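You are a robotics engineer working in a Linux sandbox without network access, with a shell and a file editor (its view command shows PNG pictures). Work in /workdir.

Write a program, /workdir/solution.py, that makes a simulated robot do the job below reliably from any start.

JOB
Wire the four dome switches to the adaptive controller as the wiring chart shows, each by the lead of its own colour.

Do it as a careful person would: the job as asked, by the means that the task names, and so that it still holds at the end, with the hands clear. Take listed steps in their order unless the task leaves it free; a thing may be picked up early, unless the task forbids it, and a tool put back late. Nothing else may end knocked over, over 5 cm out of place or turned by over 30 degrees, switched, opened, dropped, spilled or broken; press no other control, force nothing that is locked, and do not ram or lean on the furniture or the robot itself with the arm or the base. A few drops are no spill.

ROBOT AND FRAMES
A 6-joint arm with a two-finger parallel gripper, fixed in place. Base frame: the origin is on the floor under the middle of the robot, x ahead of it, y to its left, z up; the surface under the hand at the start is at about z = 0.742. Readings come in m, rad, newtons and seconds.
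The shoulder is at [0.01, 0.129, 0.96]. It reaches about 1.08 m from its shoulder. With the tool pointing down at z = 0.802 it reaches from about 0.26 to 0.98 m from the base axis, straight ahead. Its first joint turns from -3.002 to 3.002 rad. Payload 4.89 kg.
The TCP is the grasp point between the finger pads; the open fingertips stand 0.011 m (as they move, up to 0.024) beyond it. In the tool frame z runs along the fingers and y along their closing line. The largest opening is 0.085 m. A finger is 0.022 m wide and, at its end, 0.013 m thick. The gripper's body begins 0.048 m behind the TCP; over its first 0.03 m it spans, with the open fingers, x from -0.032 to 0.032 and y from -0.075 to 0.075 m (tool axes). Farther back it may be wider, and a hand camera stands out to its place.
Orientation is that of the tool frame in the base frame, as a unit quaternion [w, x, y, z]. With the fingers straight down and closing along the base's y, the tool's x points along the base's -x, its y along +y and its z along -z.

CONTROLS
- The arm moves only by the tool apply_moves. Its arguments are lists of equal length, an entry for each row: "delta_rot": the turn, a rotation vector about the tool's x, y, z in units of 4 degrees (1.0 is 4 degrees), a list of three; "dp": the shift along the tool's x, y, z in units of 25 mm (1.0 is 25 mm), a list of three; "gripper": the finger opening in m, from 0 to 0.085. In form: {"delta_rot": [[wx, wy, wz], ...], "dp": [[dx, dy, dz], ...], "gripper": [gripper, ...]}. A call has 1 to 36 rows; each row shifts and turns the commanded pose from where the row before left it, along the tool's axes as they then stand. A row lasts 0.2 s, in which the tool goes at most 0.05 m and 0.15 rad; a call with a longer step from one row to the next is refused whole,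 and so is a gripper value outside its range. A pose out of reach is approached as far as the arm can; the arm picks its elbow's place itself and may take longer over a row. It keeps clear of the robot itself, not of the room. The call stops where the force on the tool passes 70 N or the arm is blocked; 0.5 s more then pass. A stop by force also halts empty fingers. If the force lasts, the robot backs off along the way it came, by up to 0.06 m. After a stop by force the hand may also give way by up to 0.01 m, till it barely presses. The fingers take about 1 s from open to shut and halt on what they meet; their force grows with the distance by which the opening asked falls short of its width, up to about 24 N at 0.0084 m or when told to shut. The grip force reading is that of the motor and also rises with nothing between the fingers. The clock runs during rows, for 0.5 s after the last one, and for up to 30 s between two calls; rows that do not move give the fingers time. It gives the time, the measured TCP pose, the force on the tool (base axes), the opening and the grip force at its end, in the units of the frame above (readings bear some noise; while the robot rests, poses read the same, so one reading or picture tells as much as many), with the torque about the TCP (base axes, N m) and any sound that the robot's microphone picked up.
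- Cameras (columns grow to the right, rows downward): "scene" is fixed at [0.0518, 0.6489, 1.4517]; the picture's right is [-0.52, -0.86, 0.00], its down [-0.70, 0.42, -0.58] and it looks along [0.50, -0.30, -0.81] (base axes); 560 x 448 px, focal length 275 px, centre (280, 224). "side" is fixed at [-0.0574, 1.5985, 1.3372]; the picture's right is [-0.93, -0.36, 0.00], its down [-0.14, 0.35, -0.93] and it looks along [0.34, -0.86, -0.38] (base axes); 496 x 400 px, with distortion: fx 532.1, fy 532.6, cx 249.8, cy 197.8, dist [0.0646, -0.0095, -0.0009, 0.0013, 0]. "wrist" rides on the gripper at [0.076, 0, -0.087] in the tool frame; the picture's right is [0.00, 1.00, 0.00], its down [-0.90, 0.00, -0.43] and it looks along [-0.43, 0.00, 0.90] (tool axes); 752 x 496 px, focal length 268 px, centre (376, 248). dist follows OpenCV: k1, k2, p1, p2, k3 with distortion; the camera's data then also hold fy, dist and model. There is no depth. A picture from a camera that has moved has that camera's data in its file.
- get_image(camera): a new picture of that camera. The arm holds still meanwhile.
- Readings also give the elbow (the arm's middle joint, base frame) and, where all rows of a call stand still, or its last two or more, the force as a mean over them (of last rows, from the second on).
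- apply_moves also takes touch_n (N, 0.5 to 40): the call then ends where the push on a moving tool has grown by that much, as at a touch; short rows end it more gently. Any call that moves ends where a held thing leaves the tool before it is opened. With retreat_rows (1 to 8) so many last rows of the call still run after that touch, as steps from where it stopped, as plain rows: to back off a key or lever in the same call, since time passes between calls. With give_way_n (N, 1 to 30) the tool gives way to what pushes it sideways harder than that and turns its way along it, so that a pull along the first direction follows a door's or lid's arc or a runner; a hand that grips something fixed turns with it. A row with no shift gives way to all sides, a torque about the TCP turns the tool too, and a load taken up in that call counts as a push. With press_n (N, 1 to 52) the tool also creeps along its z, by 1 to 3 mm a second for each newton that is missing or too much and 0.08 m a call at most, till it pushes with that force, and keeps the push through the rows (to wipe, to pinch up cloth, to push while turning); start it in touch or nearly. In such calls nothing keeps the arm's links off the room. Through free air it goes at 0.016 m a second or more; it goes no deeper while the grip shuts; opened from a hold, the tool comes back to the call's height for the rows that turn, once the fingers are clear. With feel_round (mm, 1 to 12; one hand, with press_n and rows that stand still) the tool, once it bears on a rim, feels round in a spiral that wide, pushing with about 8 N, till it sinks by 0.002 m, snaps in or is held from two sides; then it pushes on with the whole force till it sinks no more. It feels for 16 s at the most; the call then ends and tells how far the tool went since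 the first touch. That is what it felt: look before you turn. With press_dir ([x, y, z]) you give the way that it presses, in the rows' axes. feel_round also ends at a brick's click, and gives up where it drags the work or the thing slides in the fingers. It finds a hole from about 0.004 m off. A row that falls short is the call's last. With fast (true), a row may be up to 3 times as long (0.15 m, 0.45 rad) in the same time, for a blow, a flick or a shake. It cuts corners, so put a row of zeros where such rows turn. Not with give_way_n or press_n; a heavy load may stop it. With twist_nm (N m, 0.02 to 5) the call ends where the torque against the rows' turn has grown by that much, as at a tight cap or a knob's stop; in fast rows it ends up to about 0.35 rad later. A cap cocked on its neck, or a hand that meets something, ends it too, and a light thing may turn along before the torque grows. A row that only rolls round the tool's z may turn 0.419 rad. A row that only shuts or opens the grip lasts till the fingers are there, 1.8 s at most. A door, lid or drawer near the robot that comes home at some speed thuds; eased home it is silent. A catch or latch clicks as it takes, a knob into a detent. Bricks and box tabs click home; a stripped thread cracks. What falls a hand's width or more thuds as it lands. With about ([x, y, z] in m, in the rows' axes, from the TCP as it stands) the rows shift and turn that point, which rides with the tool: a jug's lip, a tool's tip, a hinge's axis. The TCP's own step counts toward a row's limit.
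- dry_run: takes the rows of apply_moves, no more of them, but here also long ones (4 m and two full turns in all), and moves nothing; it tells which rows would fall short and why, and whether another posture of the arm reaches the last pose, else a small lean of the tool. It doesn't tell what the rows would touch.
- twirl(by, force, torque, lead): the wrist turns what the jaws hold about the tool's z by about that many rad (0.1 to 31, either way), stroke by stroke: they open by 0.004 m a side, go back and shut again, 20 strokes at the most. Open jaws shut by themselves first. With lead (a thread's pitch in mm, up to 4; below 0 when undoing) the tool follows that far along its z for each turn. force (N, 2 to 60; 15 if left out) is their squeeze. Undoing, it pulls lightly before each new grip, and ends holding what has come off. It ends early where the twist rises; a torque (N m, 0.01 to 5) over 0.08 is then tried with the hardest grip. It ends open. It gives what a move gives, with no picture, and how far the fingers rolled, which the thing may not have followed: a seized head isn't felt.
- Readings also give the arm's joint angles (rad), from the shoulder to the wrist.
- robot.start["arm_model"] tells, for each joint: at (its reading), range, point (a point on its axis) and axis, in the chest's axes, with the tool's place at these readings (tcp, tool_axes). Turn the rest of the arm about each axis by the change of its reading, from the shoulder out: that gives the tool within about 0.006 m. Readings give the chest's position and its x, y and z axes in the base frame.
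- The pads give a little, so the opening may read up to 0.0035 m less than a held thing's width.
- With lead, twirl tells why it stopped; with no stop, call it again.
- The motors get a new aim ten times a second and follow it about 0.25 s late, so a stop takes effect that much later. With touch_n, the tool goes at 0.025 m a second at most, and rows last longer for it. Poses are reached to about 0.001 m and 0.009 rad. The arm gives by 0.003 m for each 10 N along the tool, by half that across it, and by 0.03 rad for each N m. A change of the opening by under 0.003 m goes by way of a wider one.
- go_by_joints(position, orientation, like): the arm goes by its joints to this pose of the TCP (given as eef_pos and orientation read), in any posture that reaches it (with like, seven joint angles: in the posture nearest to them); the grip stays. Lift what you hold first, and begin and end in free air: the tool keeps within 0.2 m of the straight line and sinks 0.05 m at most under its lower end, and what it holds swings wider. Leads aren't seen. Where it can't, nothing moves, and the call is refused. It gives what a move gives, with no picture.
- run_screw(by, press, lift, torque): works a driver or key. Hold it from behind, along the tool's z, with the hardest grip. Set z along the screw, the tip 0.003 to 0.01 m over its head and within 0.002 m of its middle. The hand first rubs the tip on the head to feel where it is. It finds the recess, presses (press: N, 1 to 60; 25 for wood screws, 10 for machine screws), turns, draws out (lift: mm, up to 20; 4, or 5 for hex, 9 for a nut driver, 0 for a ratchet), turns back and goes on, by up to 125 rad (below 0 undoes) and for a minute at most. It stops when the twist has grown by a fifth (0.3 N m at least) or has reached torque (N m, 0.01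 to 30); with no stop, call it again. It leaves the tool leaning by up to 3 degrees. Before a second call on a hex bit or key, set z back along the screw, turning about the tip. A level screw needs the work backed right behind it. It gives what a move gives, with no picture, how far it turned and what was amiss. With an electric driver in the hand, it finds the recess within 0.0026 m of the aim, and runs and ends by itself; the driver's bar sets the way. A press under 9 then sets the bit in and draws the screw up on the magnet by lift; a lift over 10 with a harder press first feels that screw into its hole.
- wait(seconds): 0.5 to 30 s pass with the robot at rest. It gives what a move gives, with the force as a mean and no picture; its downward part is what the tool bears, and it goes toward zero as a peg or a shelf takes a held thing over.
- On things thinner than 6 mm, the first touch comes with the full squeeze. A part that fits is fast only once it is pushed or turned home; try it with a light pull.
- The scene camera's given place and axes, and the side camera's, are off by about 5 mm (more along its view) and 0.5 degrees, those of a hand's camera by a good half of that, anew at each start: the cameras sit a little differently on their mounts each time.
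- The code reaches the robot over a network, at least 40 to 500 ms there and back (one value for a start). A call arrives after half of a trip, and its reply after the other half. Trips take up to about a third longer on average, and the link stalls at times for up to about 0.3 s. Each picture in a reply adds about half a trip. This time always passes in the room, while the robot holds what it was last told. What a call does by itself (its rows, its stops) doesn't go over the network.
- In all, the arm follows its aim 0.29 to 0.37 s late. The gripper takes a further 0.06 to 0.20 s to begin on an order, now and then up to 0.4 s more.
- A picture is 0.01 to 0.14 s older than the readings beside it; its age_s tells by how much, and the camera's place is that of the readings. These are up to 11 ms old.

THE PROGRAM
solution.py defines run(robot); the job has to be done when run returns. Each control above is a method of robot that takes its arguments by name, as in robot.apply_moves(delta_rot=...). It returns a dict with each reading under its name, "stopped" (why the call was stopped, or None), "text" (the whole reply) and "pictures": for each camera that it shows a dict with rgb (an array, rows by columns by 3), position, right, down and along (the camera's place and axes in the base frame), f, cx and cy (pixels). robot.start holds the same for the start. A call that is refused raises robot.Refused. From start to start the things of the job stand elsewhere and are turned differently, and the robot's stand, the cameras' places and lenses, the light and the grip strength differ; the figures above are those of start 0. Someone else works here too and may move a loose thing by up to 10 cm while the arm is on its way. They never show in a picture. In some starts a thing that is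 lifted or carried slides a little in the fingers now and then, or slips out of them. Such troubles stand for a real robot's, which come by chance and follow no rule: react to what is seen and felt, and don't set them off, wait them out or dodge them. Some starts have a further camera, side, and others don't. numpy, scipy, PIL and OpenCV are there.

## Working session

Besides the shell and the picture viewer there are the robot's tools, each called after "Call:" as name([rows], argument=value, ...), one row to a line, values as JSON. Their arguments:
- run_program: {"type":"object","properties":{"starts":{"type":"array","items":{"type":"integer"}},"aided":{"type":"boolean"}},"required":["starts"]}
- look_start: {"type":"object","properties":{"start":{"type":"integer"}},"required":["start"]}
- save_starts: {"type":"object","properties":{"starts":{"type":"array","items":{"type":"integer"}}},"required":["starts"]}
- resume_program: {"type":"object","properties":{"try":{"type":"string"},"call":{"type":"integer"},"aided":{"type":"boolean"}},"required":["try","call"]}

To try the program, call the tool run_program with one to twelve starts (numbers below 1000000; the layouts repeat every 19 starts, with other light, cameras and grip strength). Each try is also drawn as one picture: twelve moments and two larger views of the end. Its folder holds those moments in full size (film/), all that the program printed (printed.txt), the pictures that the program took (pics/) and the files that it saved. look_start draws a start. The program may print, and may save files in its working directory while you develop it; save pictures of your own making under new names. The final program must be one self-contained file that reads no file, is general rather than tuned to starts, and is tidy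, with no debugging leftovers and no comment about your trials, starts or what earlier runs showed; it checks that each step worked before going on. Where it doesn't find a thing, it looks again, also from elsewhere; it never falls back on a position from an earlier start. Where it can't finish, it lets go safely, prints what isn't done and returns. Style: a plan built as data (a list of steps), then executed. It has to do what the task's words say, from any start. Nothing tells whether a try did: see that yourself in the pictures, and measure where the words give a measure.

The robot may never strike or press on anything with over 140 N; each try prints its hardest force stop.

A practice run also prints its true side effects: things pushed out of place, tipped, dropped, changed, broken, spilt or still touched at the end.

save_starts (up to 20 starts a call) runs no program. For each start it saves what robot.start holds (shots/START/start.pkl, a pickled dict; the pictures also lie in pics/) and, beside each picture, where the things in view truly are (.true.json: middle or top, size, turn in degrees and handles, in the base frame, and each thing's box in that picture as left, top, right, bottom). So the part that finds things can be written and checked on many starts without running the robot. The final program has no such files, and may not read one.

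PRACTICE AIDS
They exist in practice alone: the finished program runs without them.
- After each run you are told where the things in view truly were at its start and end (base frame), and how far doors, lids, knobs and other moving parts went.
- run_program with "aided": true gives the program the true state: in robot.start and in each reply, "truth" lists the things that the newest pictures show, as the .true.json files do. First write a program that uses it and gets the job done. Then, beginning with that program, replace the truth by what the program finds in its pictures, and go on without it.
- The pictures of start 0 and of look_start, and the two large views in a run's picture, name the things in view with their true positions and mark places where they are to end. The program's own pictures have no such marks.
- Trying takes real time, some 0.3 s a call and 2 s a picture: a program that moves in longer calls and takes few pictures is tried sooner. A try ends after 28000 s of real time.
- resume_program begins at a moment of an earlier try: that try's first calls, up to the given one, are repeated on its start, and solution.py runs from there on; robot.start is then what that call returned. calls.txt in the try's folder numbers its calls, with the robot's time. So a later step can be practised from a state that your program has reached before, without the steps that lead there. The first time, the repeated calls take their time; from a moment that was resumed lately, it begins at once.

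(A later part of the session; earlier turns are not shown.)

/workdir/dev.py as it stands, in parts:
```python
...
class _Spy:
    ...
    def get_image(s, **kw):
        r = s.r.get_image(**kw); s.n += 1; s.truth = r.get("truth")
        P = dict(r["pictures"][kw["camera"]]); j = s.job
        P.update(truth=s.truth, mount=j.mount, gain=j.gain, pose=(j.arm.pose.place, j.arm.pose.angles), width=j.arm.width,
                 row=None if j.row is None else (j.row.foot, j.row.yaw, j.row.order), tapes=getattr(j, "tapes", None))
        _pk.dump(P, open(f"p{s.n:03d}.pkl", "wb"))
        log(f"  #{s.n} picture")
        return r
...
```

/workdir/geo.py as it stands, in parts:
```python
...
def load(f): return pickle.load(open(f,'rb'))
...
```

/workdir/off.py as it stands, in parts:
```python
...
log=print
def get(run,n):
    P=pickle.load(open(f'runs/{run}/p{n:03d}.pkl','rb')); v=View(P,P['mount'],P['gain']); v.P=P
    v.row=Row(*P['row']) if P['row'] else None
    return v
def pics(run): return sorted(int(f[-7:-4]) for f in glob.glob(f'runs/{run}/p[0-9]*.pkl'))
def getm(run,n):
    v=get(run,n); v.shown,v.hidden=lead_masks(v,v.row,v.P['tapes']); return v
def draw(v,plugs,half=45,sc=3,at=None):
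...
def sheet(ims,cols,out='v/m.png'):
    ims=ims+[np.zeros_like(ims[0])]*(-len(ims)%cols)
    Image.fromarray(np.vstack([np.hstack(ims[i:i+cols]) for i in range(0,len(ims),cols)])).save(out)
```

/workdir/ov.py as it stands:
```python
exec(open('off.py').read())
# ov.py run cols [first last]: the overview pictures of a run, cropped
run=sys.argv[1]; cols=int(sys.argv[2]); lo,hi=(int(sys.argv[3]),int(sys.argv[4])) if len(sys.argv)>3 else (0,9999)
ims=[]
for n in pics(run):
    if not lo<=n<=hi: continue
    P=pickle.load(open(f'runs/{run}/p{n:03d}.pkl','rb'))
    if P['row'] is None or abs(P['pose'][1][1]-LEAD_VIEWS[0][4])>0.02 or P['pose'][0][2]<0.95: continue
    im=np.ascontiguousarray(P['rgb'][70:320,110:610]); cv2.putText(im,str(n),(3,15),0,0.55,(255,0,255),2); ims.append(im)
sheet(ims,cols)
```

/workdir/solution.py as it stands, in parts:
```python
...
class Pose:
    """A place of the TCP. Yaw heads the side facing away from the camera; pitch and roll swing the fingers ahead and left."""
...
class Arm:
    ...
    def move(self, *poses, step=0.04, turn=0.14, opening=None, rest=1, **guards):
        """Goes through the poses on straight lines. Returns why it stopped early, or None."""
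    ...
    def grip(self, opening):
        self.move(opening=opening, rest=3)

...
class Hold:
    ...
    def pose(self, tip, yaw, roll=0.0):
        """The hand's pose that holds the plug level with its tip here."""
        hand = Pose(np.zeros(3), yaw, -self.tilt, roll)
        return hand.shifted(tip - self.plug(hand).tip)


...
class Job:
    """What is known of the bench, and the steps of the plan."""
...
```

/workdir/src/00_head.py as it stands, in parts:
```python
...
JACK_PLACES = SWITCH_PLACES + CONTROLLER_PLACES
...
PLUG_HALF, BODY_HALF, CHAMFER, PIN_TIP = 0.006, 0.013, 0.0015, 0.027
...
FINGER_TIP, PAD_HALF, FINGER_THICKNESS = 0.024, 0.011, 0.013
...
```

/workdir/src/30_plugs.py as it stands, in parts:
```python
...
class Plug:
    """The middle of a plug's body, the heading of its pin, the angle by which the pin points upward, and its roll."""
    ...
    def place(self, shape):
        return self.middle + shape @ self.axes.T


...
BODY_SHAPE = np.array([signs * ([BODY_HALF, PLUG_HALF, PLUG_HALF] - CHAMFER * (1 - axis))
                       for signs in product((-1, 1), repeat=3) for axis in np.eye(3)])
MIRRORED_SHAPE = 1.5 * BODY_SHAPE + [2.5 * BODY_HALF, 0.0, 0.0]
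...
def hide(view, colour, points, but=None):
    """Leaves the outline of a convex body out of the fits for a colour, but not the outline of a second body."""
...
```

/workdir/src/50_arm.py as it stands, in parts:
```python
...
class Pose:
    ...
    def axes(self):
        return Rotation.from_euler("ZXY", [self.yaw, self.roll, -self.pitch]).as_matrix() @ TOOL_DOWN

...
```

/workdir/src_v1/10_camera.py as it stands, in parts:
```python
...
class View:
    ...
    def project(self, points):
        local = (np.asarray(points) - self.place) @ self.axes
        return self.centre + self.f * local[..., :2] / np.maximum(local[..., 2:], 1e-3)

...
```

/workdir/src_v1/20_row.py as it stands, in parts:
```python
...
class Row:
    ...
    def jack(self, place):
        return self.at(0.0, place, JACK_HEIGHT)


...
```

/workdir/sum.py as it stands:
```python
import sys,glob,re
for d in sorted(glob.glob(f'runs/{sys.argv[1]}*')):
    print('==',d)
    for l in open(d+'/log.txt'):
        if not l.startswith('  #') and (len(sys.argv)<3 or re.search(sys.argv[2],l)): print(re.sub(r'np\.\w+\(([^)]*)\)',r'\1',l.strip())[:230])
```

Call:
run_program(starts=[20,22,23,24,25,26,27,29], aided=true)

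```text
start 20: the program ran to its end; ended at 666 s after 278 calls; force stops 0; side effects: none; picture: runs/016_start20/film.png
truly, at the start (base frame, m): green lead middle [0.358, 0.574, 0.744]; green plug middle [0.357, 0.768, 0.748], turned -85.0 degrees; green plug middle [0.359, 0.38, 0.748], turned -92.0 degrees; red lead middle [0.441, 0.541, 0.744]; red plug middle [0.403, 0.73, 0.748], turned -100.0 degrees; red plug middle [0.479, 0.352, 0.748], turned -87.0 degrees; blue lead middle [0.432, 0.6, 0.745]; blue plug middle [0.456, 0.794, 0.748], turned -87.0 degrees; blue plug middle [0.394, 0.41, 0.748], turned 176.0 degrees; yellow lead middle [0.528, 0.724, 0.744]; yellow plug middle [0.523, 0.918, 0.748], turned -112.0 degrees; yellow plug middle [0.533, 0.53, 0.748], turned -65.0 degrees; blue screwdriver middle [0.435, 0.29, 0.757], turned 0.0 degrees; trackball housing middle [0.445, 0.17, 0.762], turned -90.0 degrees; encoder roller middle [0.606, 0.298, 0.76], turned -90.0 degrees; encoder roller middle [0.606, 0.247, 0.76], turned -90.0 degrees
truly, at the end (base frame, m): green lead middle [0.523, 0.515, 0.766]; green plug middle [0.563, 0.433, 0.774], turned -160.0 degrees; green plug middle [0.563, 0.625, 0.774], turned 101.0 degrees; red lead middle [0.467, 0.666, 0.755]; red plug middle [0.563, 0.565, 0.774], turned -80.0 degrees; red plug middle [0.563, 0.747, 0.774], turned -17.0 degrees; blue lead middle [0.466, 0.591, 0.756]; blue plug middle [0.563, 0.655, 0.774], turned 157.0 degrees; blue plug middle [0.563, 0.503, 0.774], turned 167.0 degrees; yellow lead middle [0.524, 0.711, 0.753]; yellow plug middle [0.563, 0.685, 0.774], turned -52.0 degrees; yellow plug middle [0.563, 0.817, 0.774], turned -90.0 degrees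; wiring chart middle [0.828, 0.627, 0.875], turned -85.0 degrees; green arcade button middle [0.564, 0.941, 0.759], turned 90.0 degrees; white arcade button middle [0.627, 0.941, 0.759], turned 90.0 degrees; encoder roller middle [0.606, 0.298, 0.76], turned -90.0 degrees
all four switches are wired as the chart shows

start 22: the program ran to its end; ended at 666 s after 279 calls; force stops 0; side effects: none; picture: runs/016_start22/film.png
truly, at the start (base frame, m): green lead middle [0.349, 0.618, 0.744]; green plug middle [0.344, 0.811, 0.748], turned -84.0 degrees; green plug middle [0.353, 0.424, 0.748], turned -91.0 degrees; red lead middle [0.415, 0.631, 0.744]; red plug middle [0.415, 0.825, 0.748], turned -100.0 degrees; red plug middle [0.414, 0.437, 0.748], turned -85.0 degrees; blue lead middle [0.5, 0.654, 0.744]; blue plug middle [0.54, 0.844, 0.748], turned -114.0 degrees; blue plug middle [0.46, 0.464, 0.748], turned -87.0 degrees; yellow lead middle [0.495, 0.543, 0.745]; yellow plug middle [0.489, 0.737, 0.748], turned 12.0 degrees; yellow plug middle [0.498, 0.35, 0.748], turned -37.0 degrees; blue screwdriver middle [0.435, 0.29, 0.757], turned 0.0 degrees; encoder roller middle [0.606, 0.298, 0.76], turned -90.0 degrees; encoder roller middle [0.606, 0.247, 0.76], turned -90.0 degrees; brass idler roller middle [0.6, 0.196, 0.76], turned -90.0 degrees
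truly, at the end (base frame, m): green lead middle [0.522, 0.51, 0.763]; green plug middle [0.563, 0.433, 0.774], turned -78.0 degrees; green plug middle [0.563, 0.625, 0.774], turned 89.0 degrees; red lead middle [0.467, 0.668, 0.757]; red plug middle [0.563, 0.565, 0.774], turned 116.0 degrees; red plug middle [0.563, 0.747, 0.774], turned -90.0 degrees; blue lead middle [0.464, 0.592, 0.755]; blue plug middle [0.563, 0.503, 0.774], turned -113.0 degrees; blue plug middle [0.563, 0.655, 0.774], turned 125.0 degrees; yellow lead middle [0.461, 0.76, 0.754]; yellow plug middle [0.563, 0.685, 0.774], turned -165.0 degrees; yellow plug middle [0.563, 0.817, 0.774], turned -91.0 degrees; wiring chart middle [0.834, 0.688, 0.875], turned -87.0 degrees; green arcade button middle [0.564, 0.941, 0.759], turned 90.0 degrees; white arcade button middle [0.627, 0.941, 0.759], turned 90.0 degrees; encoder roller middle [0.606, 0.298, 0.76], turned -90.0 degrees
all four switches are wired as the chart shows

start 23: the program ran to its end; ended at 635 s after 254 calls; force stops 0; side effects: none; picture: runs/016_start23/film.png
truly, at the start (base frame, m): green lead middle [0.324, 0.622, 0.745]; green plug middle [0.334, 0.816, 0.748], turned -121.0 degrees; green plug middle [0.314, 0.429, 0.748], turned -90.0 degrees; red lead middle [0.306, 0.506, 0.744]; red plug middle [0.282, 0.699, 0.748], turned -100.0 degrees; red plug middle [0.333, 0.314, 0.748], turned -67.0 degrees; blue lead middle [0.391, 0.456, 0.744]; blue plug middle [0.399, 0.65, 0.748], turned -104.0 degrees; blue plug middle [0.382, 0.262, 0.748], turned -79.0 degrees; yellow lead middle [0.435, 0.503, 0.744]; yellow plug middle [0.456, 0.695, 0.748], turned -120.0 degrees; yellow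 plug middle [0.413, 0.31, 0.748], turned -73.0 degrees; trackball leaflet middle [0.759, 0.05, 0.875], turned -90.0 degrees; red ball middle [0.586, 0.027, 0.775], turned 90.0 degrees; brass idler roller middle [0.55, 0.096, 0.76], turned -90.0 degrees; cross screw middle [0.522, 0.049, 0.758], turned 90.0 degrees
truly, at the end (base frame, m): green lead middle [0.42, 0.441, 0.757]; green plug middle [0.513, 0.333, 0.774], turned -44.0 degrees; green plug middle [0.513, 0.525, 0.774], turned -32.0 degrees; red lead middle [0.417, 0.569, 0.759]; red plug middle [0.513, 0.465, 0.774], turned 172.0 degrees; red plug middle [0.513, 0.647, 0.774], turned 48.0 degrees; blue lead middle [0.415, 0.493, 0.754]; blue plug middle [0.513, 0.403, 0.774], turned -173.0 degrees; blue plug middle [0.513, 0.555, 0.774], turned 63.0 degrees; yellow lead middle [0.41, 0.655, 0.755]; yellow plug middle [0.512, 0.585, 0.774], turned -89.0 degrees; yellow plug middle [0.513, 0.717, 0.774], turned 90.0 degrees; wiring chart middle [0.752, 0.57, 0.875], turned -99.0 degrees; green arcade button middle [0.514, 0.841, 0.759], turned 90.0 degrees; white arcade button middle [0.577, 0.841, 0.759], turned 90.0 degrees; encoder roller middle [0.556, 0.198, 0.76], turned -90.0 degrees
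all four switches are wired as the chart shows

start 24: the program ran to its end; ended at 1481 s after 709 calls; force stops 0; side effects: rig green lead a on the floor; rig green lead b on the floor; picture: runs/016_start24/film.png
truly, at the start (base frame, m): green lead middle [0.354, 0.651, 0.744]; green plug middle [0.359, 0.845, 0.748], turned -87.0 degrees; green plug middle [0.35, 0.457, 0.748], turned -94.0 degrees; red lead middle [0.457, 0.654, 0.745]; red plug middle [0.5, 0.844, 0.748], turned -103.0 degrees; red plug middle [0.411, 0.466, 0.748], turned 175.0 degrees; blue lead middle [0.522, 0.506, 0.744]; blue plug middle [0.526, 0.7, 0.748], turned -103.0 degrees; blue plug middle [0.518, 0.313, 0.748], turned -77.0 degrees; yellow lead middle [0.458, 0.586, 0.744]; yellow plug middle [0.432, 0.777, 0.748], turned -113.0 degrees; yellow plug middle [0.481, 0.393, 0.748], turned -61.0 degrees
truly, at the end (base frame, m): green lead middle [0.225, 1.067, 0.005]; green plug middle [0.136, 0.894, 0.006], turned 88.0 degrees; green plug middle [0.325, 1.234, 0.006], turned 82.0 degrees; red lead middle [0.521, 0.594, 0.76]; red plug middle [0.563, 0.515, 0.774], turned -19.0 degrees; red plug middle [0.563, 0.697, 0.774], turned 100.0 degrees; blue lead middle [0.522, 0.5, 0.753]; blue plug middle [0.563, 0.453, 0.774], turned -162.0 degrees; blue plug middle [0.563, 0.605, 0.774], turned -127.0 degrees; yellow lead middle [0.498, 0.683, 0.756]; yellow plug middle [0.563, 0.635, 0.774], turned -90.0 degrees; yellow plug middle [0.563, 0.767, 0.774], turned -97.0 degrees; wiring chart middle [0.815, 0.617, 0.875], turned -99.0 degrees; green arcade button middle [0.564, 0.891, 0.759], turned 90.0 degrees; white arcade button middle [0.627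, 0.891, 0.759], turned 90.0 degrees; encoder roller middle [0.606, 0.247, 0.76], turned -90.0 degrees
could not plug in the green lead at the controller: the green plug could not be put in (no loose green plug is in view)
could not plug in the green lead at its switch: the green plug could not be put in (no loose green plug is in view)
could not seat the green lead at its switch: the fingers shut to 0.4 mm, which is not the lead
all four switches are wired as the chart shows

start 25: the program ran to its end; ended at 850 s after 390 calls; force stops 0; side effects: none; picture: runs/016_start25/film.png
truly, at the start (base frame, m): green lead middle [0.321, 0.508, 0.744]; green plug middle [0.313, 0.702, 0.748], turned -83.0 degrees; green plug middle [0.329, 0.314, 0.748], turned -90.0 degrees; red lead middle [0.425, 0.655, 0.744]; red plug middle [0.426, 0.849, 0.748], turned -101.0 degrees; red plug middle [0.423, 0.461, 0.748], turned -86.0 degrees; blue lead middle [0.495, 0.611, 0.744]; blue plug middle [0.491, 0.805, 0.748], turned -104.0 degrees; blue plug middle [0.498, 0.417, 0.748], turned -75.0 degrees; yellow lead middle [0.453, 0.492, 0.744]; yellow plug middle [0.494, 0.682, 0.748], turned -103.0 degrees; yellow plug middle [0.411, 0.303, 0.748], turned -68.0 degrees; encoder roller middle [0.556, 0.196, 0.76], turned -90.0 degrees; brass idler roller middle [0.55, 0.145, 0.76], turned -90.0 degrees; encoder roller middle [0.556, 0.247, 0.76], turned -90.0 degrees; cross screw middle [0.522, 0.099, 0.758], turned 90.0 degrees
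truly, at the end (base frame, m): green lead middle [0.471, 0.454, 0.757]; green plug middle [0.513, 0.383, 0.774], turned -173.0 degrees; green plug middle [0.513, 0.575, 0.774], turned 95.0 degrees; red lead middle [0.418, 0.608, 0.755]; red plug middle [0.513, 0.697, 0.774], turned -91.0 degrees; red plug middle [0.513, 0.515, 0.774], turned 115.0 degrees; blue lead middle [0.475, 0.497, 0.753]; blue plug middle [0.513, 0.453, 0.774], turned -168.0 degrees; blue plug middle [0.513, 0.605, 0.774], turned 107.0 degrees; yellow lead middle [0.465, 0.641, 0.764]; yellow plug middle [0.513, 0.767, 0.774], turned 167.0 degrees; yellow plug middle [0.404, 0.572, 0.748], turned -132.0 degrees; wiring chart middle [0.747, 0.632, 0.875], turned -99.0 degrees; green arcade button middle [0.514, 0.891, 0.759], turned 90.0 degrees; white arcade button middle [0.577, 0.891, 0.759], turned 90.0 degrees; encoder roller middle [0.556, 0.247, 0.76], turned -90.0 degrees
could not plug in the yellow lead at the controller: the yellow plug could not be put in (the fingers came down on something)
all four switches are wired as the chart shows

start 26: the program ran to its end; ended at 570 s after 280 calls; force stops 0; side effects: none; picture: runs/016_start26/film.png
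truly, at the start (base frame, m): green lead middle [0.39, 0.503, 0.744]; green plug middle [0.383, 0.697, 0.748], turned -84.0 degrees; green plug middle [0.397, 0.31, 0.748], turned -91.0 degrees; red lead middle [0.534, 0.656, 0.744]; red plug middle [0.497, 0.847, 0.748], turned -84.0 degrees; red plug middle [0.572, 0.466, 0.748], turned -72.0 degrees; blue lead middle [0.523, 0.492, 0.747]; blue plug middle [0.557, 0.684, 0.748], turned -118.0 degrees; blue plug middle [0.517, 0.298, 0.748], turned 156.0 degrees; yellow lead middle [0.517, 0.564, 0.745]; yellow plug middle [0.529, 0.756, 0.748], turned -99.0 degrees; yellow plug middle [0.517, 0.371, 0.748], turned 43.0 degrees; red ball middle [0.686, 0.077, 0.775], turned 90.0 degrees; cross screw middle [0.622, 0.099, 0.758], turned 90.0 degrees; cross screw middle [0.622, 0.057, 0.758], turned 90.0 degrees; brass idler roller middle [0.65, 0.146, 0.76], turned -90.0 degrees
truly, at the end (base frame, m): green lead middle [0.518, 0.489, 0.76]; green plug middle [0.613, 0.383, 0.774], turned 174.0 degrees; green plug middle [0.613, 0.575, 0.774], turned 140.0 degrees; red lead middle [0.519, 0.616, 0.756]; red plug middle [0.613, 0.697, 0.774], turned -122.0 degrees; red plug middle [0.613, 0.515, 0.774], turned -86.0 degrees; blue lead middle [0.513, 0.537, 0.756]; blue plug middle [0.613, 0.453, 0.774], turned -114.0 degrees; blue plug middle [0.613, 0.605, 0.774], turned 75.0 degrees; yellow lead middle [0.516, 0.713, 0.755]; yellow plug middle [0.613, 0.767, 0.774], turned 89.0 degrees; yellow plug middle [0.613, 0.635, 0.774], turned -158.0 degrees; wiring chart middle [0.847, 0.638, 0.875], turned -82.0 degrees; green arcade button middle [0.614, 0.891, 0.759], turned 90.0 degrees; white arcade button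 middle [0.677, 0.891, 0.759], turned 90.0 degrees; encoder roller middle [0.656, 0.248, 0.76], turned -90.0 degrees
all four switches are wired as the chart shows

start 27: the program ran to its end; ended at 588 s after 269 calls; force stops 0; side effects: none; picture: runs/016_start27/film.png
truly, at the start (base frame, m): green lead middle [0.313, 0.6, 0.744]; green plug middle [0.308, 0.794, 0.748], turned -84.0 degrees; green plug middle [0.317, 0.406, 0.748], turned -91.0 degrees; red lead middle [0.443, 0.49, 0.745]; red plug middle [0.484, 0.675, 0.749], turned 161.0 degrees; red plug middle [0.408, 0.301, 0.748], turned -54.0 degrees; blue lead middle [0.392, 0.61, 0.744]; blue plug middle [0.383, 0.804, 0.748], turned -99.0 degrees; blue plug middle [0.401, 0.417, 0.748], turned -73.0 degrees; yellow lead middle [0.466, 0.631, 0.745]; yellow plug middle [0.495, 0.82, 0.748], turned -155.0 degrees; yellow plug middle [0.431, 0.444, 0.748], turned -94.0 degrees; blue screwdriver middle [0.385, 0.24, 0.757], turned 0.0 degrees; encoder roller middle [0.556, 0.247, 0.76], turned -90.0 degrees; encoder roller middle [0.556, 0.196, 0.76], turned -90.0 degrees; trackball housing middle [0.395, 0.12, 0.762], turned -90.0 degrees
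truly, at the end (base frame, m): green lead middle [0.472, 0.461, 0.755]; green plug middle [0.513, 0.383, 0.774], turned 21.0 degrees; green plug middle [0.513, 0.575, 0.774], turned 91.0 degrees; red lead middle [0.418, 0.615, 0.755]; red plug middle [0.513, 0.515, 0.774], turned 90.0 degrees; red plug middle [0.513, 0.697, 0.774], turned -92.0 degrees; blue lead middle [0.469, 0.505, 0.756]; blue plug middle [0.513, 0.453, 0.774], turned -148.0 degrees; blue plug middle [0.513, 0.605, 0.774], turned 105.0 degrees; yellow lead middle [0.411, 0.704, 0.754]; yellow plug middle [0.513, 0.635, 0.774], turned 103.0 degrees; yellow plug middle [0.513, 0.767, 0.774], turned -38.0 degrees; wiring chart middle [0.754, 0.648, 0.875], turned -78.0 degrees; green arcade button middle [0.514, 0.891, 0.759], turned 90.0 degrees; white arcade button middle [0.577, 0.891, 0.759], turned 90.0 degrees; encoder roller middle [0.556, 0.247, 0.76], turned -90.0 degrees
all four switches are wired as the chart shows

start 29: the program ran to its end; ended at 772 s after 301 calls; force stops 0; side effects: none; picture: runs/016_start29/film.png
truly, at the start (base frame, m): green lead middle [0.317, 0.641, 0.744]; green plug middle [0.303, 0.834, 0.748], turned -82.0 degrees; green plug middle [0.33, 0.447, 0.748], turned -89.0 degrees; red lead middle [0.465, 0.504, 0.744]; red plug middle [0.456, 0.698, 0.748], turned -98.0 degrees; red plug middle [0.474, 0.31, 0.748], turned -83.0 degrees; blue lead middle [0.393, 0.65, 0.744]; blue plug middle [0.403, 0.844, 0.748], turned -105.0 degrees; blue plug middle [0.381, 0.457, 0.748], turned -79.0 degrees; yellow lead middle [0.435, 0.661, 0.744]; yellow plug middle [0.46, 0.856, 0.748], turned -145.0 degrees; yellow plug middle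 [0.425, 0.469, 0.748], turned -46.0 degrees; red ball middle [0.586, 0.077, 0.775], turned 90.0 degrees; cross screw middle [0.522, 0.099, 0.758], turned 90.0 degrees; cross screw middle [0.522, 0.057, 0.758], turned 90.0 degrees; brass idler roller middle [0.55, 0.146, 0.76], turned -90.0 degrees
truly, at the end (base frame, m): green lead middle [0.47, 0.46, 0.755]; green plug middle [0.513, 0.383, 0.774], turned -166.0 degrees; green plug middle [0.513, 0.575, 0.774], turned 92.0 degrees; red lead middle [0.418, 0.617, 0.753]; red plug middle [0.513, 0.515, 0.774], turned 63.0 degrees; red plug middle [0.513, 0.697, 0.774], turned 163.0 degrees; blue lead middle [0.471, 0.501, 0.756]; blue plug middle [0.513, 0.453, 0.774], turned 178.0 degrees; blue plug middle [0.513, 0.605, 0.774], turned -161.0 degrees; yellow lead middle [0.415, 0.683, 0.756]; yellow plug middle [0.512, 0.635, 0.774], turned -83.0 degrees; yellow plug middle [0.513, 0.767, 0.774], turned 103.0 degrees; wiring chart middle [0.751, 0.597, 0.875], turned -83.0 degrees; green arcade button middle [0.514, 0.891, 0.759], turned 90.0 degrees; white arcade button middle [0.577, 0.891, 0.759], turned 90.0 degrees; encoder roller middle [0.556, 0.248, 0.76], turned -90.0 degrees
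all four switches are wired as the chart shows
```

```bash
cd /workdir; python3 sum.py 016_start24 | grep -v '^jacks\|^chart' | cut -c1-170 | awk '/STEP plug in the green/{c++} c<1 || n++<12' | tail -42; echo; python3 sum.py 016_start24 'gap .* green|STEP seat the green'; python3 ov.py 016_start24 4 0 260
```

```text
grasp (0.003, 0.024, 0.0, 0.0, 0.767, 0.0)
room 1 [(7, 'move_aside', -0.026), (58, 'move_aside', 0.04100000000000001)]
survey {'yellow': [(198, 84, 0.4, 0.83)]}
examine 221 yellow (array([0.377 , 0.6576, 0.75  ]), array([ 0.28, -0.03, -0.19,  0.97]))
grasp (0.003, 0.019, 2.2, 0.0, 0.769, 0.012)
in hand 233 -4.0 -2.1 0.81 0.0124 [-3.2 -0.  21.2] -0.03
push 0.0 0.0 14 9.9 ['heard: snap']
gap 239 yellow 4 1.0 0.84
pressed 0.1 ['heard: snap']
gap 250 yellow 4 0.4 0.82
STEP plug in the red lead at its switch
survey {'red': [(182, -108, -2.0, 0.89), (83, 255, 1.2, 0.74)]}
examine 256 red (array([0.3931, 0.4674, 0.748 ]), array([-1.91,  0.  ,  0.07,  0.98]))
grasp (0.003, 0.024, 0.0, -0.0, 0.767, 0.0)
pay out 0.2 -0.14 1.33
in hand 268 -1.5 -0.8 0.96 0.0118 [-2.6  0.  19.9] -0.0
push 0.0 0.0 14 14.2 ['heard: snap']
gap 277 red 1 -0.4 0.88
STEP plug in the red lead at the controller
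survey {'red': [(192, -140, -2.6, 0.84)]}
examine 283 red (array([0.3831, 0.4347, 0.7488]), array([-2.65, -0.  , -0.06,  0.98]))
grasp (0.003, 0.024, 0.0, -0.0, 0.7678, 0.0)
in hand 294 -1.8 -3.3 0.9 0.012 [-2.7  0.  19. ] -0.01
push 0.0 0.0 14 -2.0 []
push 0.0022 0.0 14 -1.9 []
push -0.0022 0.0 14 -1.9 []
push 0.0044 0.0 14 -2.1 []
push 0.0 0.002 14 -2.1 []
push 0.0 -0.002 14 11.8 ['heard: snap']
gap 322 red 8 0.3 0.83
STEP plug in the green lead at the controller
survey {'green': [(-8, 348, 1.4, 0.44)]}
examine 332 green (array([0.5665, 0.8929, 0.7565]), array([-0.39, -1.16,  0.78,  0.88]))
examine 336 green None
TROUBLE no loose green plug is in view
survey {'green': [(-8, 348, 1.4, 0.46)]}
examine 346 green (array([0.5628, 0.8887, 0.7595]), array([-2.07, -0.96, -0.63,  0.86]))
examine 350 green None
TROUBLE no loose green plug is in view
survey {'green': [(-8, 348, 1.4, 0.45)]}
examine 360 green (array([0.5615, 0.8864, 0.7556]), array([-1.9 , -0.97, -0.65,  0.89]))
examine 364 green None

== runs/016_start24
STEP seat the green lead at the controller
gap 676 green 6 0.2 1.0
STEP seat the green lead at its switch
gap 682 green 3 -8.5 0.59
gap 682 green 3 4.0 0.7
STEP seat the green lead at the controller
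gap 700 green 6 0.0 1.0
STEP seat the green lead at its switch
gap 706 green 3 -0.1 0.68
```

View /workdir/v/m.png

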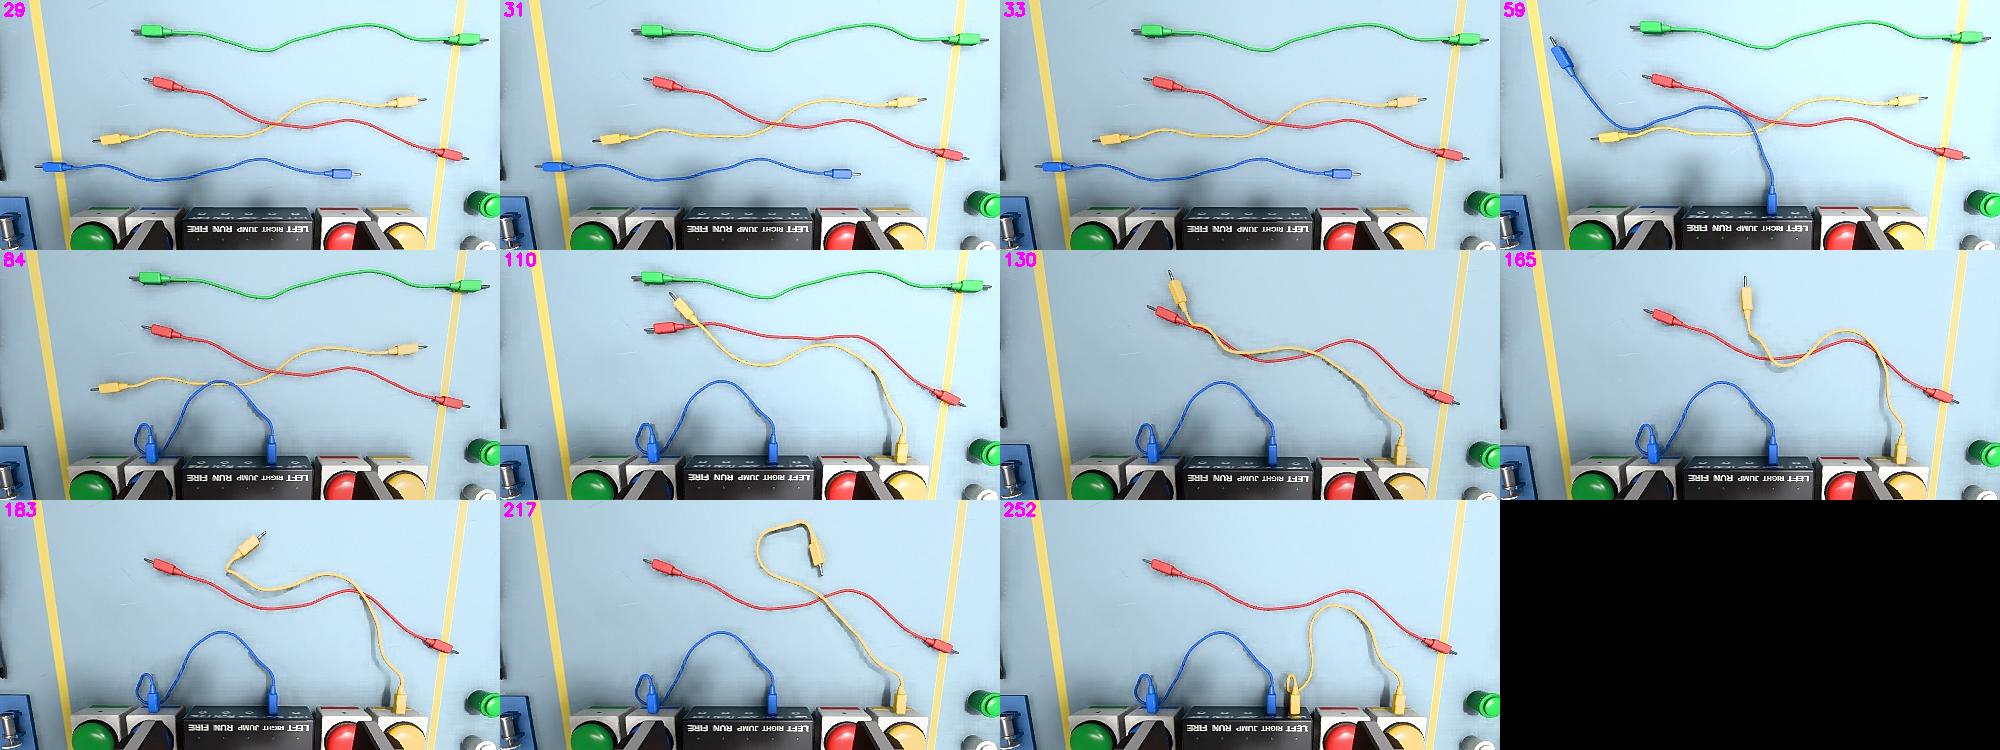

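```bash
cd /workdir && awk '/#110 picture/{p=1} /#222/{p=0} p' runs/016_start24/log.txt | sed 's/np.float64//g' | grep -v 'picture' | cut -c1-190 | head -48; python3 - <<'E'
exec(open('/workdir/off.py').read())
for n in pics('016_start24'):
    if 105<n<135:
        P=pickle.load(open(f'runs/016_start24/p{n:03d}.pkl','rb'))
        print(n,P['pose'][1].round(2),[(t['name'][0],t['centre']) for t in P['truth'] if t['name'] in('green plug','yellow plug')])
E
```

```text
survey {'yellow': [(189, -81, (-2.4), 0.87)]}
  #111 t=264.5 rows=9  p=[0.3848, 0.4916, 0.8415] F=[-0.06, -0.05, -0.59] w=0.0853  
  #113 t=268.3 rows=14  p=[0.3853, 0.4921, 0.8406] F=[0.04, 0.17, -0.24] w=0.0853  
examine 114 yellow (array([0.3858, 0.4941, 0.7497]), array([-2.42,  0.01,  0.01,  0.93]))
grasp (0.003, 0.024, (6.4), (-0.0), (0.7708), (0.024))
  #115 t=277.4 rows=36  p=[0.4032, 0.5086, 0.8408] F=[-0.3, 0.2, 0.1] w=0.0234  
  #116 t=280.0 rows=9  p=[0.4058, 0.5116, 0.8409] F=[0.23, -0.12, -0.16] w=0.0234  
  #117 t=281.6 rows=4  p=[0.4058, 0.5117, 0.7952] F=[1.4, -0.7, 0.2] w=0.0234  
  #118 t=283.9 rows=8 {'touch_n': 3} p=[0.4065, 0.5112, 0.7703] F=[-0.5, 0.9, 2.2] w=0.0234  
  #119 t=286.3 rows=8 {'touch_n': 4} p=[0.388, 0.4959, 0.7698] F=[0.4, 1.5, 1.8] w=0.0234  
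  #120 t=288.1 rows=3  p=[0.3881, 0.4954, 0.7696] F=[0.43, -0.54, 2.61] w=0.0105  
  #121 t=290.7 rows=9  p=[0.4063, 0.512, 0.7824] F=[0.2, -0.1, 0.2] w=0.0105  ['heard: thud']
  #122 t=299.8 rows=36 {'touch_n': 3} p=[0.4609, 0.477, 0.8358] F=[-0.2, 0.0, 0.7] w=0.0105  
  #123 t=301.1 rows=3 {'touch_n': 3} p=[0.4641, 0.4756, 0.8357] F=[-0.5, 0.1, 0.8] w=0.0105  
  #124 t=310.6 rows=21 {'touch_n': 3} p=[0.5241, 0.6338, 0.8013] F=[-2.0, -0.8, 0.0] w=0.0105 stopped in row 20: the force on the tool changed by as much as was asked; the commanded po 
TROUBLE the hand was held up with the plug (stopped in row 20: the force on the tool changed by as much as was asked; the commanded pose now lies on the row's line, as far along as the tool 
  #125 t=318.0 rows=33  p=[0.3873, 0.4957, 0.7961] F=[1.0, -1.0, 0.2] w=0.0105  
  #126 t=320.2 rows=8 {'touch_n': 3} p=[0.3876, 0.4953, 0.7781] F=[-0.3, 0.3, 1.0] w=0.0105 stopped in row 7: the force on the tool changed by as much as was asked; the commanded pos 
  #127 t=321.8 rows=3  p=[0.3875, 0.4953, 0.7781] F=[0.13, -0.05, 0.22] w=0.0178  
  #128 t=323.5 rows=5  p=[0.3876, 0.4954, 0.8382] F=[0.7, -0.1, 0.3] w=0.0178  
  #129 t=330.5 rows=31  p=[0.5154, 0.5947, 0.9988] F=[0.04, 0.25, 0.26] w=0.0851  
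survey {'yellow': [(211, -89, (-2.7), 0.78)]}
  #131 t=335.3 rows=18  p=[0.3632, 0.4845, 0.8421] F=[-0.17, -0.09, -0.07] w=0.0851  
  #133 t=339.2 rows=14  p=[0.3628, 0.485, 0.842] F=[0.34, -0.12, 0.01] w=0.0851  
examine 134 yellow (array([0.3655, 0.4865, 0.7495]), array([-2.8 , -0.04, -0.33,  0.98]))
grasp (0.0, 0.019, (5.0), (-0.0), (0.7708), (0.012))
  #135 t=341.6 rows=3  p=[0.3543, 0.4821, 0.8428] F=[-0.41, -0.43, -0.21] w=0.0188  
  #136 t=343.2 rows=4  p=[0.3548, 0.4824, 0.7968] F=[-0.4, -0.3, -0.1] w=0.0188  
  #137 t=344.3 rows=2  p=[0.3547, 0.4823, 0.7959] F=[0.3, 0.1, -0.5] w=0.0188  
  #138 t=346.7 rows=8 {'touch_n': 3} p=[0.3542, 0.4831, 0.77] F=[0.4, 0.2, 0.8] w=0.0188  
  #139 t=348.3 rows=4 {'touch_n': 4} p=[0.3651, 0.4864, 0.7703] F=[0.0, -1.2, -0.4] w=0.0188  
  #140 t=350.1 rows=3  p=[0.365, 0.4864, 0.7702] F=[0.15, -0.07, 0.14] w=0.0168  
  #141 t=351.5 rows=3  p=[0.3651, 0.4864, 0.7703] F=[-0.01, -0.07, -0.05] w=0.0199  
  #142 t=352.6 rows=2  p=[0.3651, 0.4864, 0.7703] F=[0.4, 1.0, -0.5] w=0.0199  
  #143 t=354.2 rows=3  p=[0.3651, 0.4864, 0.7703] F=[-0.14, -0.02, 0.03] w=0.0173  
TROUBLE the fingers shut to 17.3 mm, which is not the lead
  #144 t=356.8 rows=9  p=[0.3653, 0.4861, 0.795] F=[-0.6, 0.1, -0.2] w=0.0167  
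  #145 t=359.1 rows=8 {'touch_n': 3} p=[0.3652, 0.4865, 0.7712] F=[0.1, -0.6, -0.4] w=0.0167  
  #146 t=361.1 rows=3  p=[0.3651, 0.4866, 0.7713] F=[-0.04, 0.11, 0.08] w=0.0177  
  #147 t=363.1 rows=6  p=[0.3653, 0.4864, 0.8365] F=[-0.6, 0.3, 0.4] w=0.0177  
  #148 t=369.6 rows=29  p=[0.5137, 0.4435, 0.9708] F=[-0.18, -0.23, -0.01] w=0.0848  
survey {'yellow': [(209, -87, (-2.9), 0.82)]}
  #150 t=375.1 rows=17  p=[0.3652, 0.4866, 0.8412] F=[0.03, 0.09, 0.04] w=0.0848  
  #152 t=378.9 rows=14  p=[0.3653, 0.4867, 0.8414] F=[0.11, 0.04, 0.21] w=0.0848  
examine 153 yellow (array([0.366 , 0.4867, 0.7494]), array([-2.83, -0.03, -0.27,  0.97]))
grasp (0.0, 0.024, (0.8), (-0.0), (0.7684), (0.0))
room 0 [(7, 'move_aside', -0.026), (86, 'move_aside', (0.05900000000000001))]
  #154 t=382.2 rows=3  p=[0.3411, 0.4784, 0.8418] F=[-0.18, -0.12, 0.14] w=0.0181  
108 [0.   0.07 0.08] [('g', [0.359, 0.845, 0.748]), ('g', [0.35, 0.457, 0.748]), ('y', [0.384, 0.494, 0.749]), ('y', [0.563, 0.767, 0.774])]
110 [ 0.   -0.25 -0.  ] [('g', [0.359, 0.845, 0.748]), ('g', [0.35, 0.457, 0.748]), ('y', [0.384, 0.494, 0.749]), ('y', [0.563, 0.767, 0.774])]
112 [-0.65 -0.    0.  ] [('g', [0.359, 0.845, 0.748]), ('g', [0.35, 0.457, 0.748]), ('y', [0.384, 0.494, 0.749]), ('y', [0.563, 0.767, 0.774])]
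114 [-2.22 -0.    0.  ] [('g', [0.359, 0.845, 0.748]), ('g', [0.35, 0.457, 0.748]), ('y', [0.384, 0.494, 0.749]), ('y', [0.563, 0.767, 0.774])]
130 [ 6.29 -0.25 -0.01] [('g', [0.136, 0.894, 0.006]), ('g', [0.325, 1.234, 0.006]), ('y', [0.363, 0.487, 0.75]), ('y', [0.563, 0.767, 0.774])]
132 [ 1.97 -0.    0.  ] [('g', [0.136, 0.894, 0.006]), ('g', [0.325, 1.234, 0.006]), ('y', [0.363, 0.487, 0.75]), ('y', [0.563, 0.767, 0.774])]
134 [ 3.54 -0.    0.  ] [('g', [0.136, 0.894, 0.006]), ('g', [0.325, 1.234, 0.006]), ('y', [0.363, 0.487, 0.75]), ('y', [0.563, 0.767, 0.774])]
```

```bash
cd /workdir && cat > try2.py <<'E'
def run(robot):
    j=Job(robot); arm=j.arm; arm.opening=0.024
    def show(tag):
        r=j.robot.get_image(camera="scene"); j.robot.get_image(camera="wrist")
        print(tag,r.get("clock"),arm.pose.place,arm.width,[(t['name'][0],t['centre']) for t in r['truth'] if t['name'] in('green plug','yellow plug')],arm.heard)
    show("start")
    arm.move(Pose(np.array([0.4065,0.5112,0.7703]),*arm.aim.angles),step=0.004,touch_n=3); show("down")
    arm.move(Pose(np.array([0.388,0.4959,0.7708]),*arm.aim.angles),step=0.004,touch_n=4); show("slid")
    arm.grip(0.0); show("shut")
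    arm.move(Pose(np.array([0.4063,0.512,0.772]),*arm.aim.angles),step=0.006); show("back")
E
cat src/*.py dev.py try2.py > solution.py; sed -n 115,122p runs/016_start24/calls.txt
```

```text
115 277.4 s apply_moves
116 280.0 s apply_moves
117 281.6 s apply_moves
118 283.9 s apply_moves
119 286.3 s apply_moves
120 288.1 s apply_moves
121 290.7 s apply_moves
122 299.8 s apply_moves
```

Call:
resume_program(try="016_start24", call=117, aided=true)

```text
start 24: the program ran to its end; ended at 292 s after 14 calls; force stops 0; side effects: rig red lead is still touched; picture: runs/017_start24/film.png
truly, at the start (base frame, m): green lead middle [0.354, 0.651, 0.744]; green plug middle [0.359, 0.845, 0.748], turned -87.0 degrees; green plug middle [0.35, 0.457, 0.748], turned -94.0 degrees; red lead middle [0.457, 0.654, 0.745]; red plug middle [0.5, 0.844, 0.748], turned -103.0 degrees; red plug middle [0.411, 0.466, 0.748], turned 175.0 degrees; blue lead middle [0.522, 0.506, 0.744]; blue plug middle [0.526, 0.7, 0.748], turned -103.0 degrees; blue plug middle [0.518, 0.313, 0.748], turned -77.0 degrees; yellow lead middle [0.458, 0.586, 0.744]; yellow plug middle [0.432, 0.777, 0.748], turned -113.0 degrees; yellow plug middle [0.481, 0.393, 0.748], turned -61.0 degrees
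truly, at the end (base frame, m): green lead middle [0.354, 0.651, 0.744]; green plug middle [0.359, 0.845, 0.748], turned -87.0 degrees; green plug middle [0.35, 0.457, 0.748], turned -94.0 degrees; red lead middle [0.454, 0.644, 0.746]; red plug middle [0.497, 0.83, 0.748], turned -110.0 degrees; red plug middle [0.391, 0.464, 0.748], turned 79.0 degrees; blue lead middle [0.46, 0.497, 0.748]; blue plug middle [0.381, 0.351, 0.748], turned 20.0 degrees; blue plug middle [0.563, 0.605, 0.774], turned -167.0 degrees; yellow lead middle [0.458, 0.586, 0.744]; yellow plug middle [0.432, 0.777, 0.748], turned -111.0 degrees; yellow plug middle [0.481, 0.393, 0.748], turned -61.0 degrees; blue screwdriver middle [0.435, 0.24, 0.757], turned 0.0 degrees; encoder roller middle [0.606, 0.247, 0.76], turned -90.0 degrees; encoder roller middle [0.606, 0.196, 0.76], turned -90.0 degrees; trackball housing middle [0.445, 0.12, 0.762], turned -90.0 degrees
start None [0.4108 0.5109 0.8073] 0.0235 [('g', [0.359, 0.845, 0.748]), ('g', [0.35, 0.457, 0.748]), ('y', [0.432, 0.777, 0.748]), ('y', [0.481, 0.393, 0.748])] []
down None [0.406  0.5119 0.7699] 0.0235 [('g', [0.359, 0.845, 0.748]), ('g', [0.35, 0.457, 0.748]), ('y', [0.432, 0.777, 0.748]), ('y', [0.481, 0.393, 0.748])] []
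slid None [0.3878 0.4972 0.7704] 0.0235 [('g', [0.359, 0.845, 0.748]), ('g', [0.35, 0.457, 0.748]), ('y', [0.432, 0.777, 0.748]), ('y', [0.481, 0.393, 0.748])] []
shut None [0.3869 0.4965 0.7703] 0.0 [('g', [0.359, 0.845, 0.748]), ('g', [0.35, 0.457, 0.748]), ('y', [0.432, 0.777, 0.748]), ('y', [0.481, 0.393, 0.748])] []
back None [0.406  0.5125 0.7714] 0.0 [('g', [0.359, 0.845, 0.748]), ('g', [0.35, 0.457, 0.748]), ('y', [0.432, 0.777, 0.748]), ('y', [0.481, 0.393, 0.748])] []
```

```bash
cd /workdir && cat > t_x.py <<'E'
exec(open('off.py').read())
def fingers(v,im,pose,opening,u,half,sc,col):
    for s in (1,-1):
        pts=np.array([(x,s*y,FINGER_TIP) for x,y in ((-PAD_HALF,opening/2),(PAD_HALF,opening/2),(PAD_HALF,opening/2+.013),(-PAD_HALF,opening/2+.013))])
        q=(v.project(pose.place+pts@pose.axes.T)-u+half+.5)*sc-.5
        cv2.polylines(im,[np.int32(q)],True,col,1)
ims=[]
for n in (112,114,134):
    v=get('016_start24',n); p=Plug('yellow',np.array([0.3858,0.4941,0.7497]),-2.42,0.01,0.01); half,sc=100,3
    im=draw(v,[p],half,sc); u=np.int32(v.project(p.middle))
    if n<130:
        fingers(v,im,Pose(np.array([0.4065,0.5112,0.7703]),-2.42),0.024,u,half,sc,(0,0,0)); fingers(v,im,Pose(np.array([0.388,0.4959,0.7698]),-2.42),0.024,u,half,sc,(255,255,255))
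    ims.append(im)
sheet(ims,3)
E
python3 t_x.py; ls runs/016_start24/film; grep -c thud runs/01[356]*/log.txt
```

```text
00_0s.png
01_38s.png
02_106s.png
03_155s.png
04_225s.png
05_354s.png
06_497s.png
07_760s.png
08_890s.png
09_1045s.png
10_1287s.png
11_1481s.png
runs/013_start0/log.txt:0
runs/013_start12/log.txt:0
runs/013_start6/log.txt:0
runs/013_start7/log.txt:0
runs/015_start12/log.txt:0
runs/015_start9/log.txt:0
runs/016_start20/log.txt:0
runs/016_start22/log.txt:0
runs/016_start23/log.txt:0
runs/016_start24/log.txt:1
runs/016_start25/log.txt:0
runs/016_start26/log.txt:0
runs/016_start27/log.txt:0
runs/016_start29/log.txt:0
```

View /workdir/v/m.png

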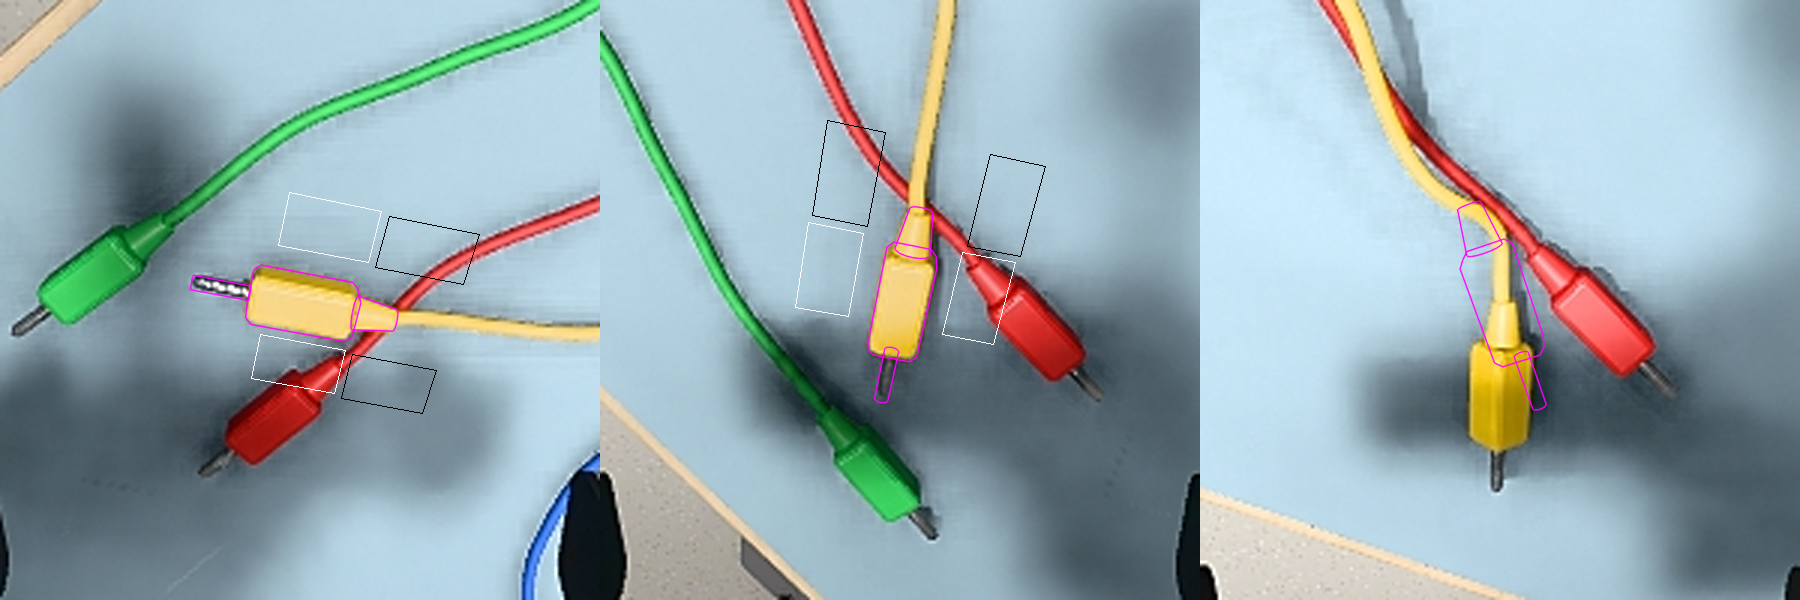

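```bash
cd /workdir && python3 sum.py 016_start25 | cut -c1-150 | awk '/STEP plug in the yellow lead at the con/{p=1} p' | head -32; python3 sum.py 016_start25 'gap .* yellow 4'; cat > t_gap2.py <<'E'
exec(open('off.py').read())
ims=[]
n25=[int(l.split()[1]) for l in open('runs/016_start25/log.txt') if re.match('gap .* yellow 4',l)][-1]
for run,n,c,k in [('016_start24',676,'green',6),('016_start24',706,'green',3),('016_start25',n25,'yellow',4)]:
    v=getm(run,n)
    home=Plug(c,v.row.jack(JACK_PLACES[k])-BODY_HALF*v.row.inward,v.row.yaw)
    hide(v,c,home.place(MIRRORED_SHAPE),but=home.place(BODY_SHAPE))
    a=draw(v,[home],half=50,sc=3)
    v.rgb=np.dstack([v.shown[c]*255,v.shown[c]*255,np.maximum(v.shown[c]*255,v.hidden[c]*160)])
    ims+=[a,draw(v,[home],half=50,sc=3)]
sheet(ims,6,'v/a.png')
E
python3 t_gap2.py; python3 ov.py 016_start25 4 28 200; python3 -c "
from PIL import Image
a,b=Image.open('v/a.png'),Image.open('v/m.png'); m=Image.new('RGB',(2000,a.height+min(b.height,500))); m.paste(a,(0,0)); m.paste(b,(0,a.height)); m.save('v/m.png')"
```

```text
STEP plug in the yellow lead at the controller
survey {'yellow': [(120, -6, 2.2, 0.91)]}
examine 193 yellow (array([0.4051, 0.5692, 0.7491]), array([ 2.16,  0.01, -0.11,  0.99]))
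grasp (0.0, 0.024, 31.2, 0.0, 0.7708, 0.036)
room 0 [(89, 'move_aside', -0.026), (168, 'move_aside', 0.029)]
TROUBLE the fingers came down on something
survey {'yellow': [(120, -6, 2.2, 0.9)]}
examine 204 yellow (array([0.405 , 0.5691, 0.7487]), array([ 2.15, -0.05, -0.1 ,  0.99]))
grasp (0.0, 0.024, 21.2, 0.0, 0.7708, 0.036)
room 0 [(94, 'move_aside', -0.026), (174, 'move_aside', 0.029)]
TROUBLE the fingers came down on something
survey {'yellow': [(121, -5, 2.2, 0.83)]}
examine 215 yellow (array([0.405 , 0.5692, 0.7489]), array([ 2.17, -0.03, -0.09,  1.  ]))
grasp (0.0, 0.024, 25.2, 0.0, 0.7708, 0.036)
room 0 [(99, 'move_aside', -0.026), (178, 'move_aside', 0.029)]
TROUBLE the fingers came down on something
survey {'yellow': [(120, -4, 2.1, 0.86)]}
examine 226 yellow (array([0.4052, 0.5695, 0.7492]), array([ 2.16, -0.01, -0.14,  0.98]))
grasp (0.0, 0.024, 23.2, 0.0, 0.7708, 0.036)
room 0 [(106, 'move_aside', -0.026), (241, 'move_aside', 0.029)]
TROUBLE the fingers came down on something
survey {'yellow': [(121, -5, 2.2, 0.86)]}
examine 237 yellow (array([0.4051, 0.5692, 0.7491]), array([ 2.17, -0.01, -0.07,  0.99]))
grasp (0.0, 0.024, 27.2, 0.0, 0.7708, 0.036)
room 0 [(102, 'move_aside', -0.026), (190, 'move_aside', 0.029)]
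TROUBLE the fingers came down on something
survey {'yellow': [(120, -6, 2.2, 0.87)]}
examine 248 yellow (array([0.405 , 0.5692, 0.7491]), array([ 2.16, -0.02, -0.09,  1.  ]))
grasp (0.0, 0.024, 25.2, 0.0, 0.7708, 0.036)
room 0 [(100, 'move_aside', -0.026), (170, 'move_aside', 0.029)]
TROUBLE the fingers came down on something
survey {'yellow': [(120, -6, 2.2, 0.93)]}
== runs/016_start25
gap 377 yellow 4 0.2 1.0
```

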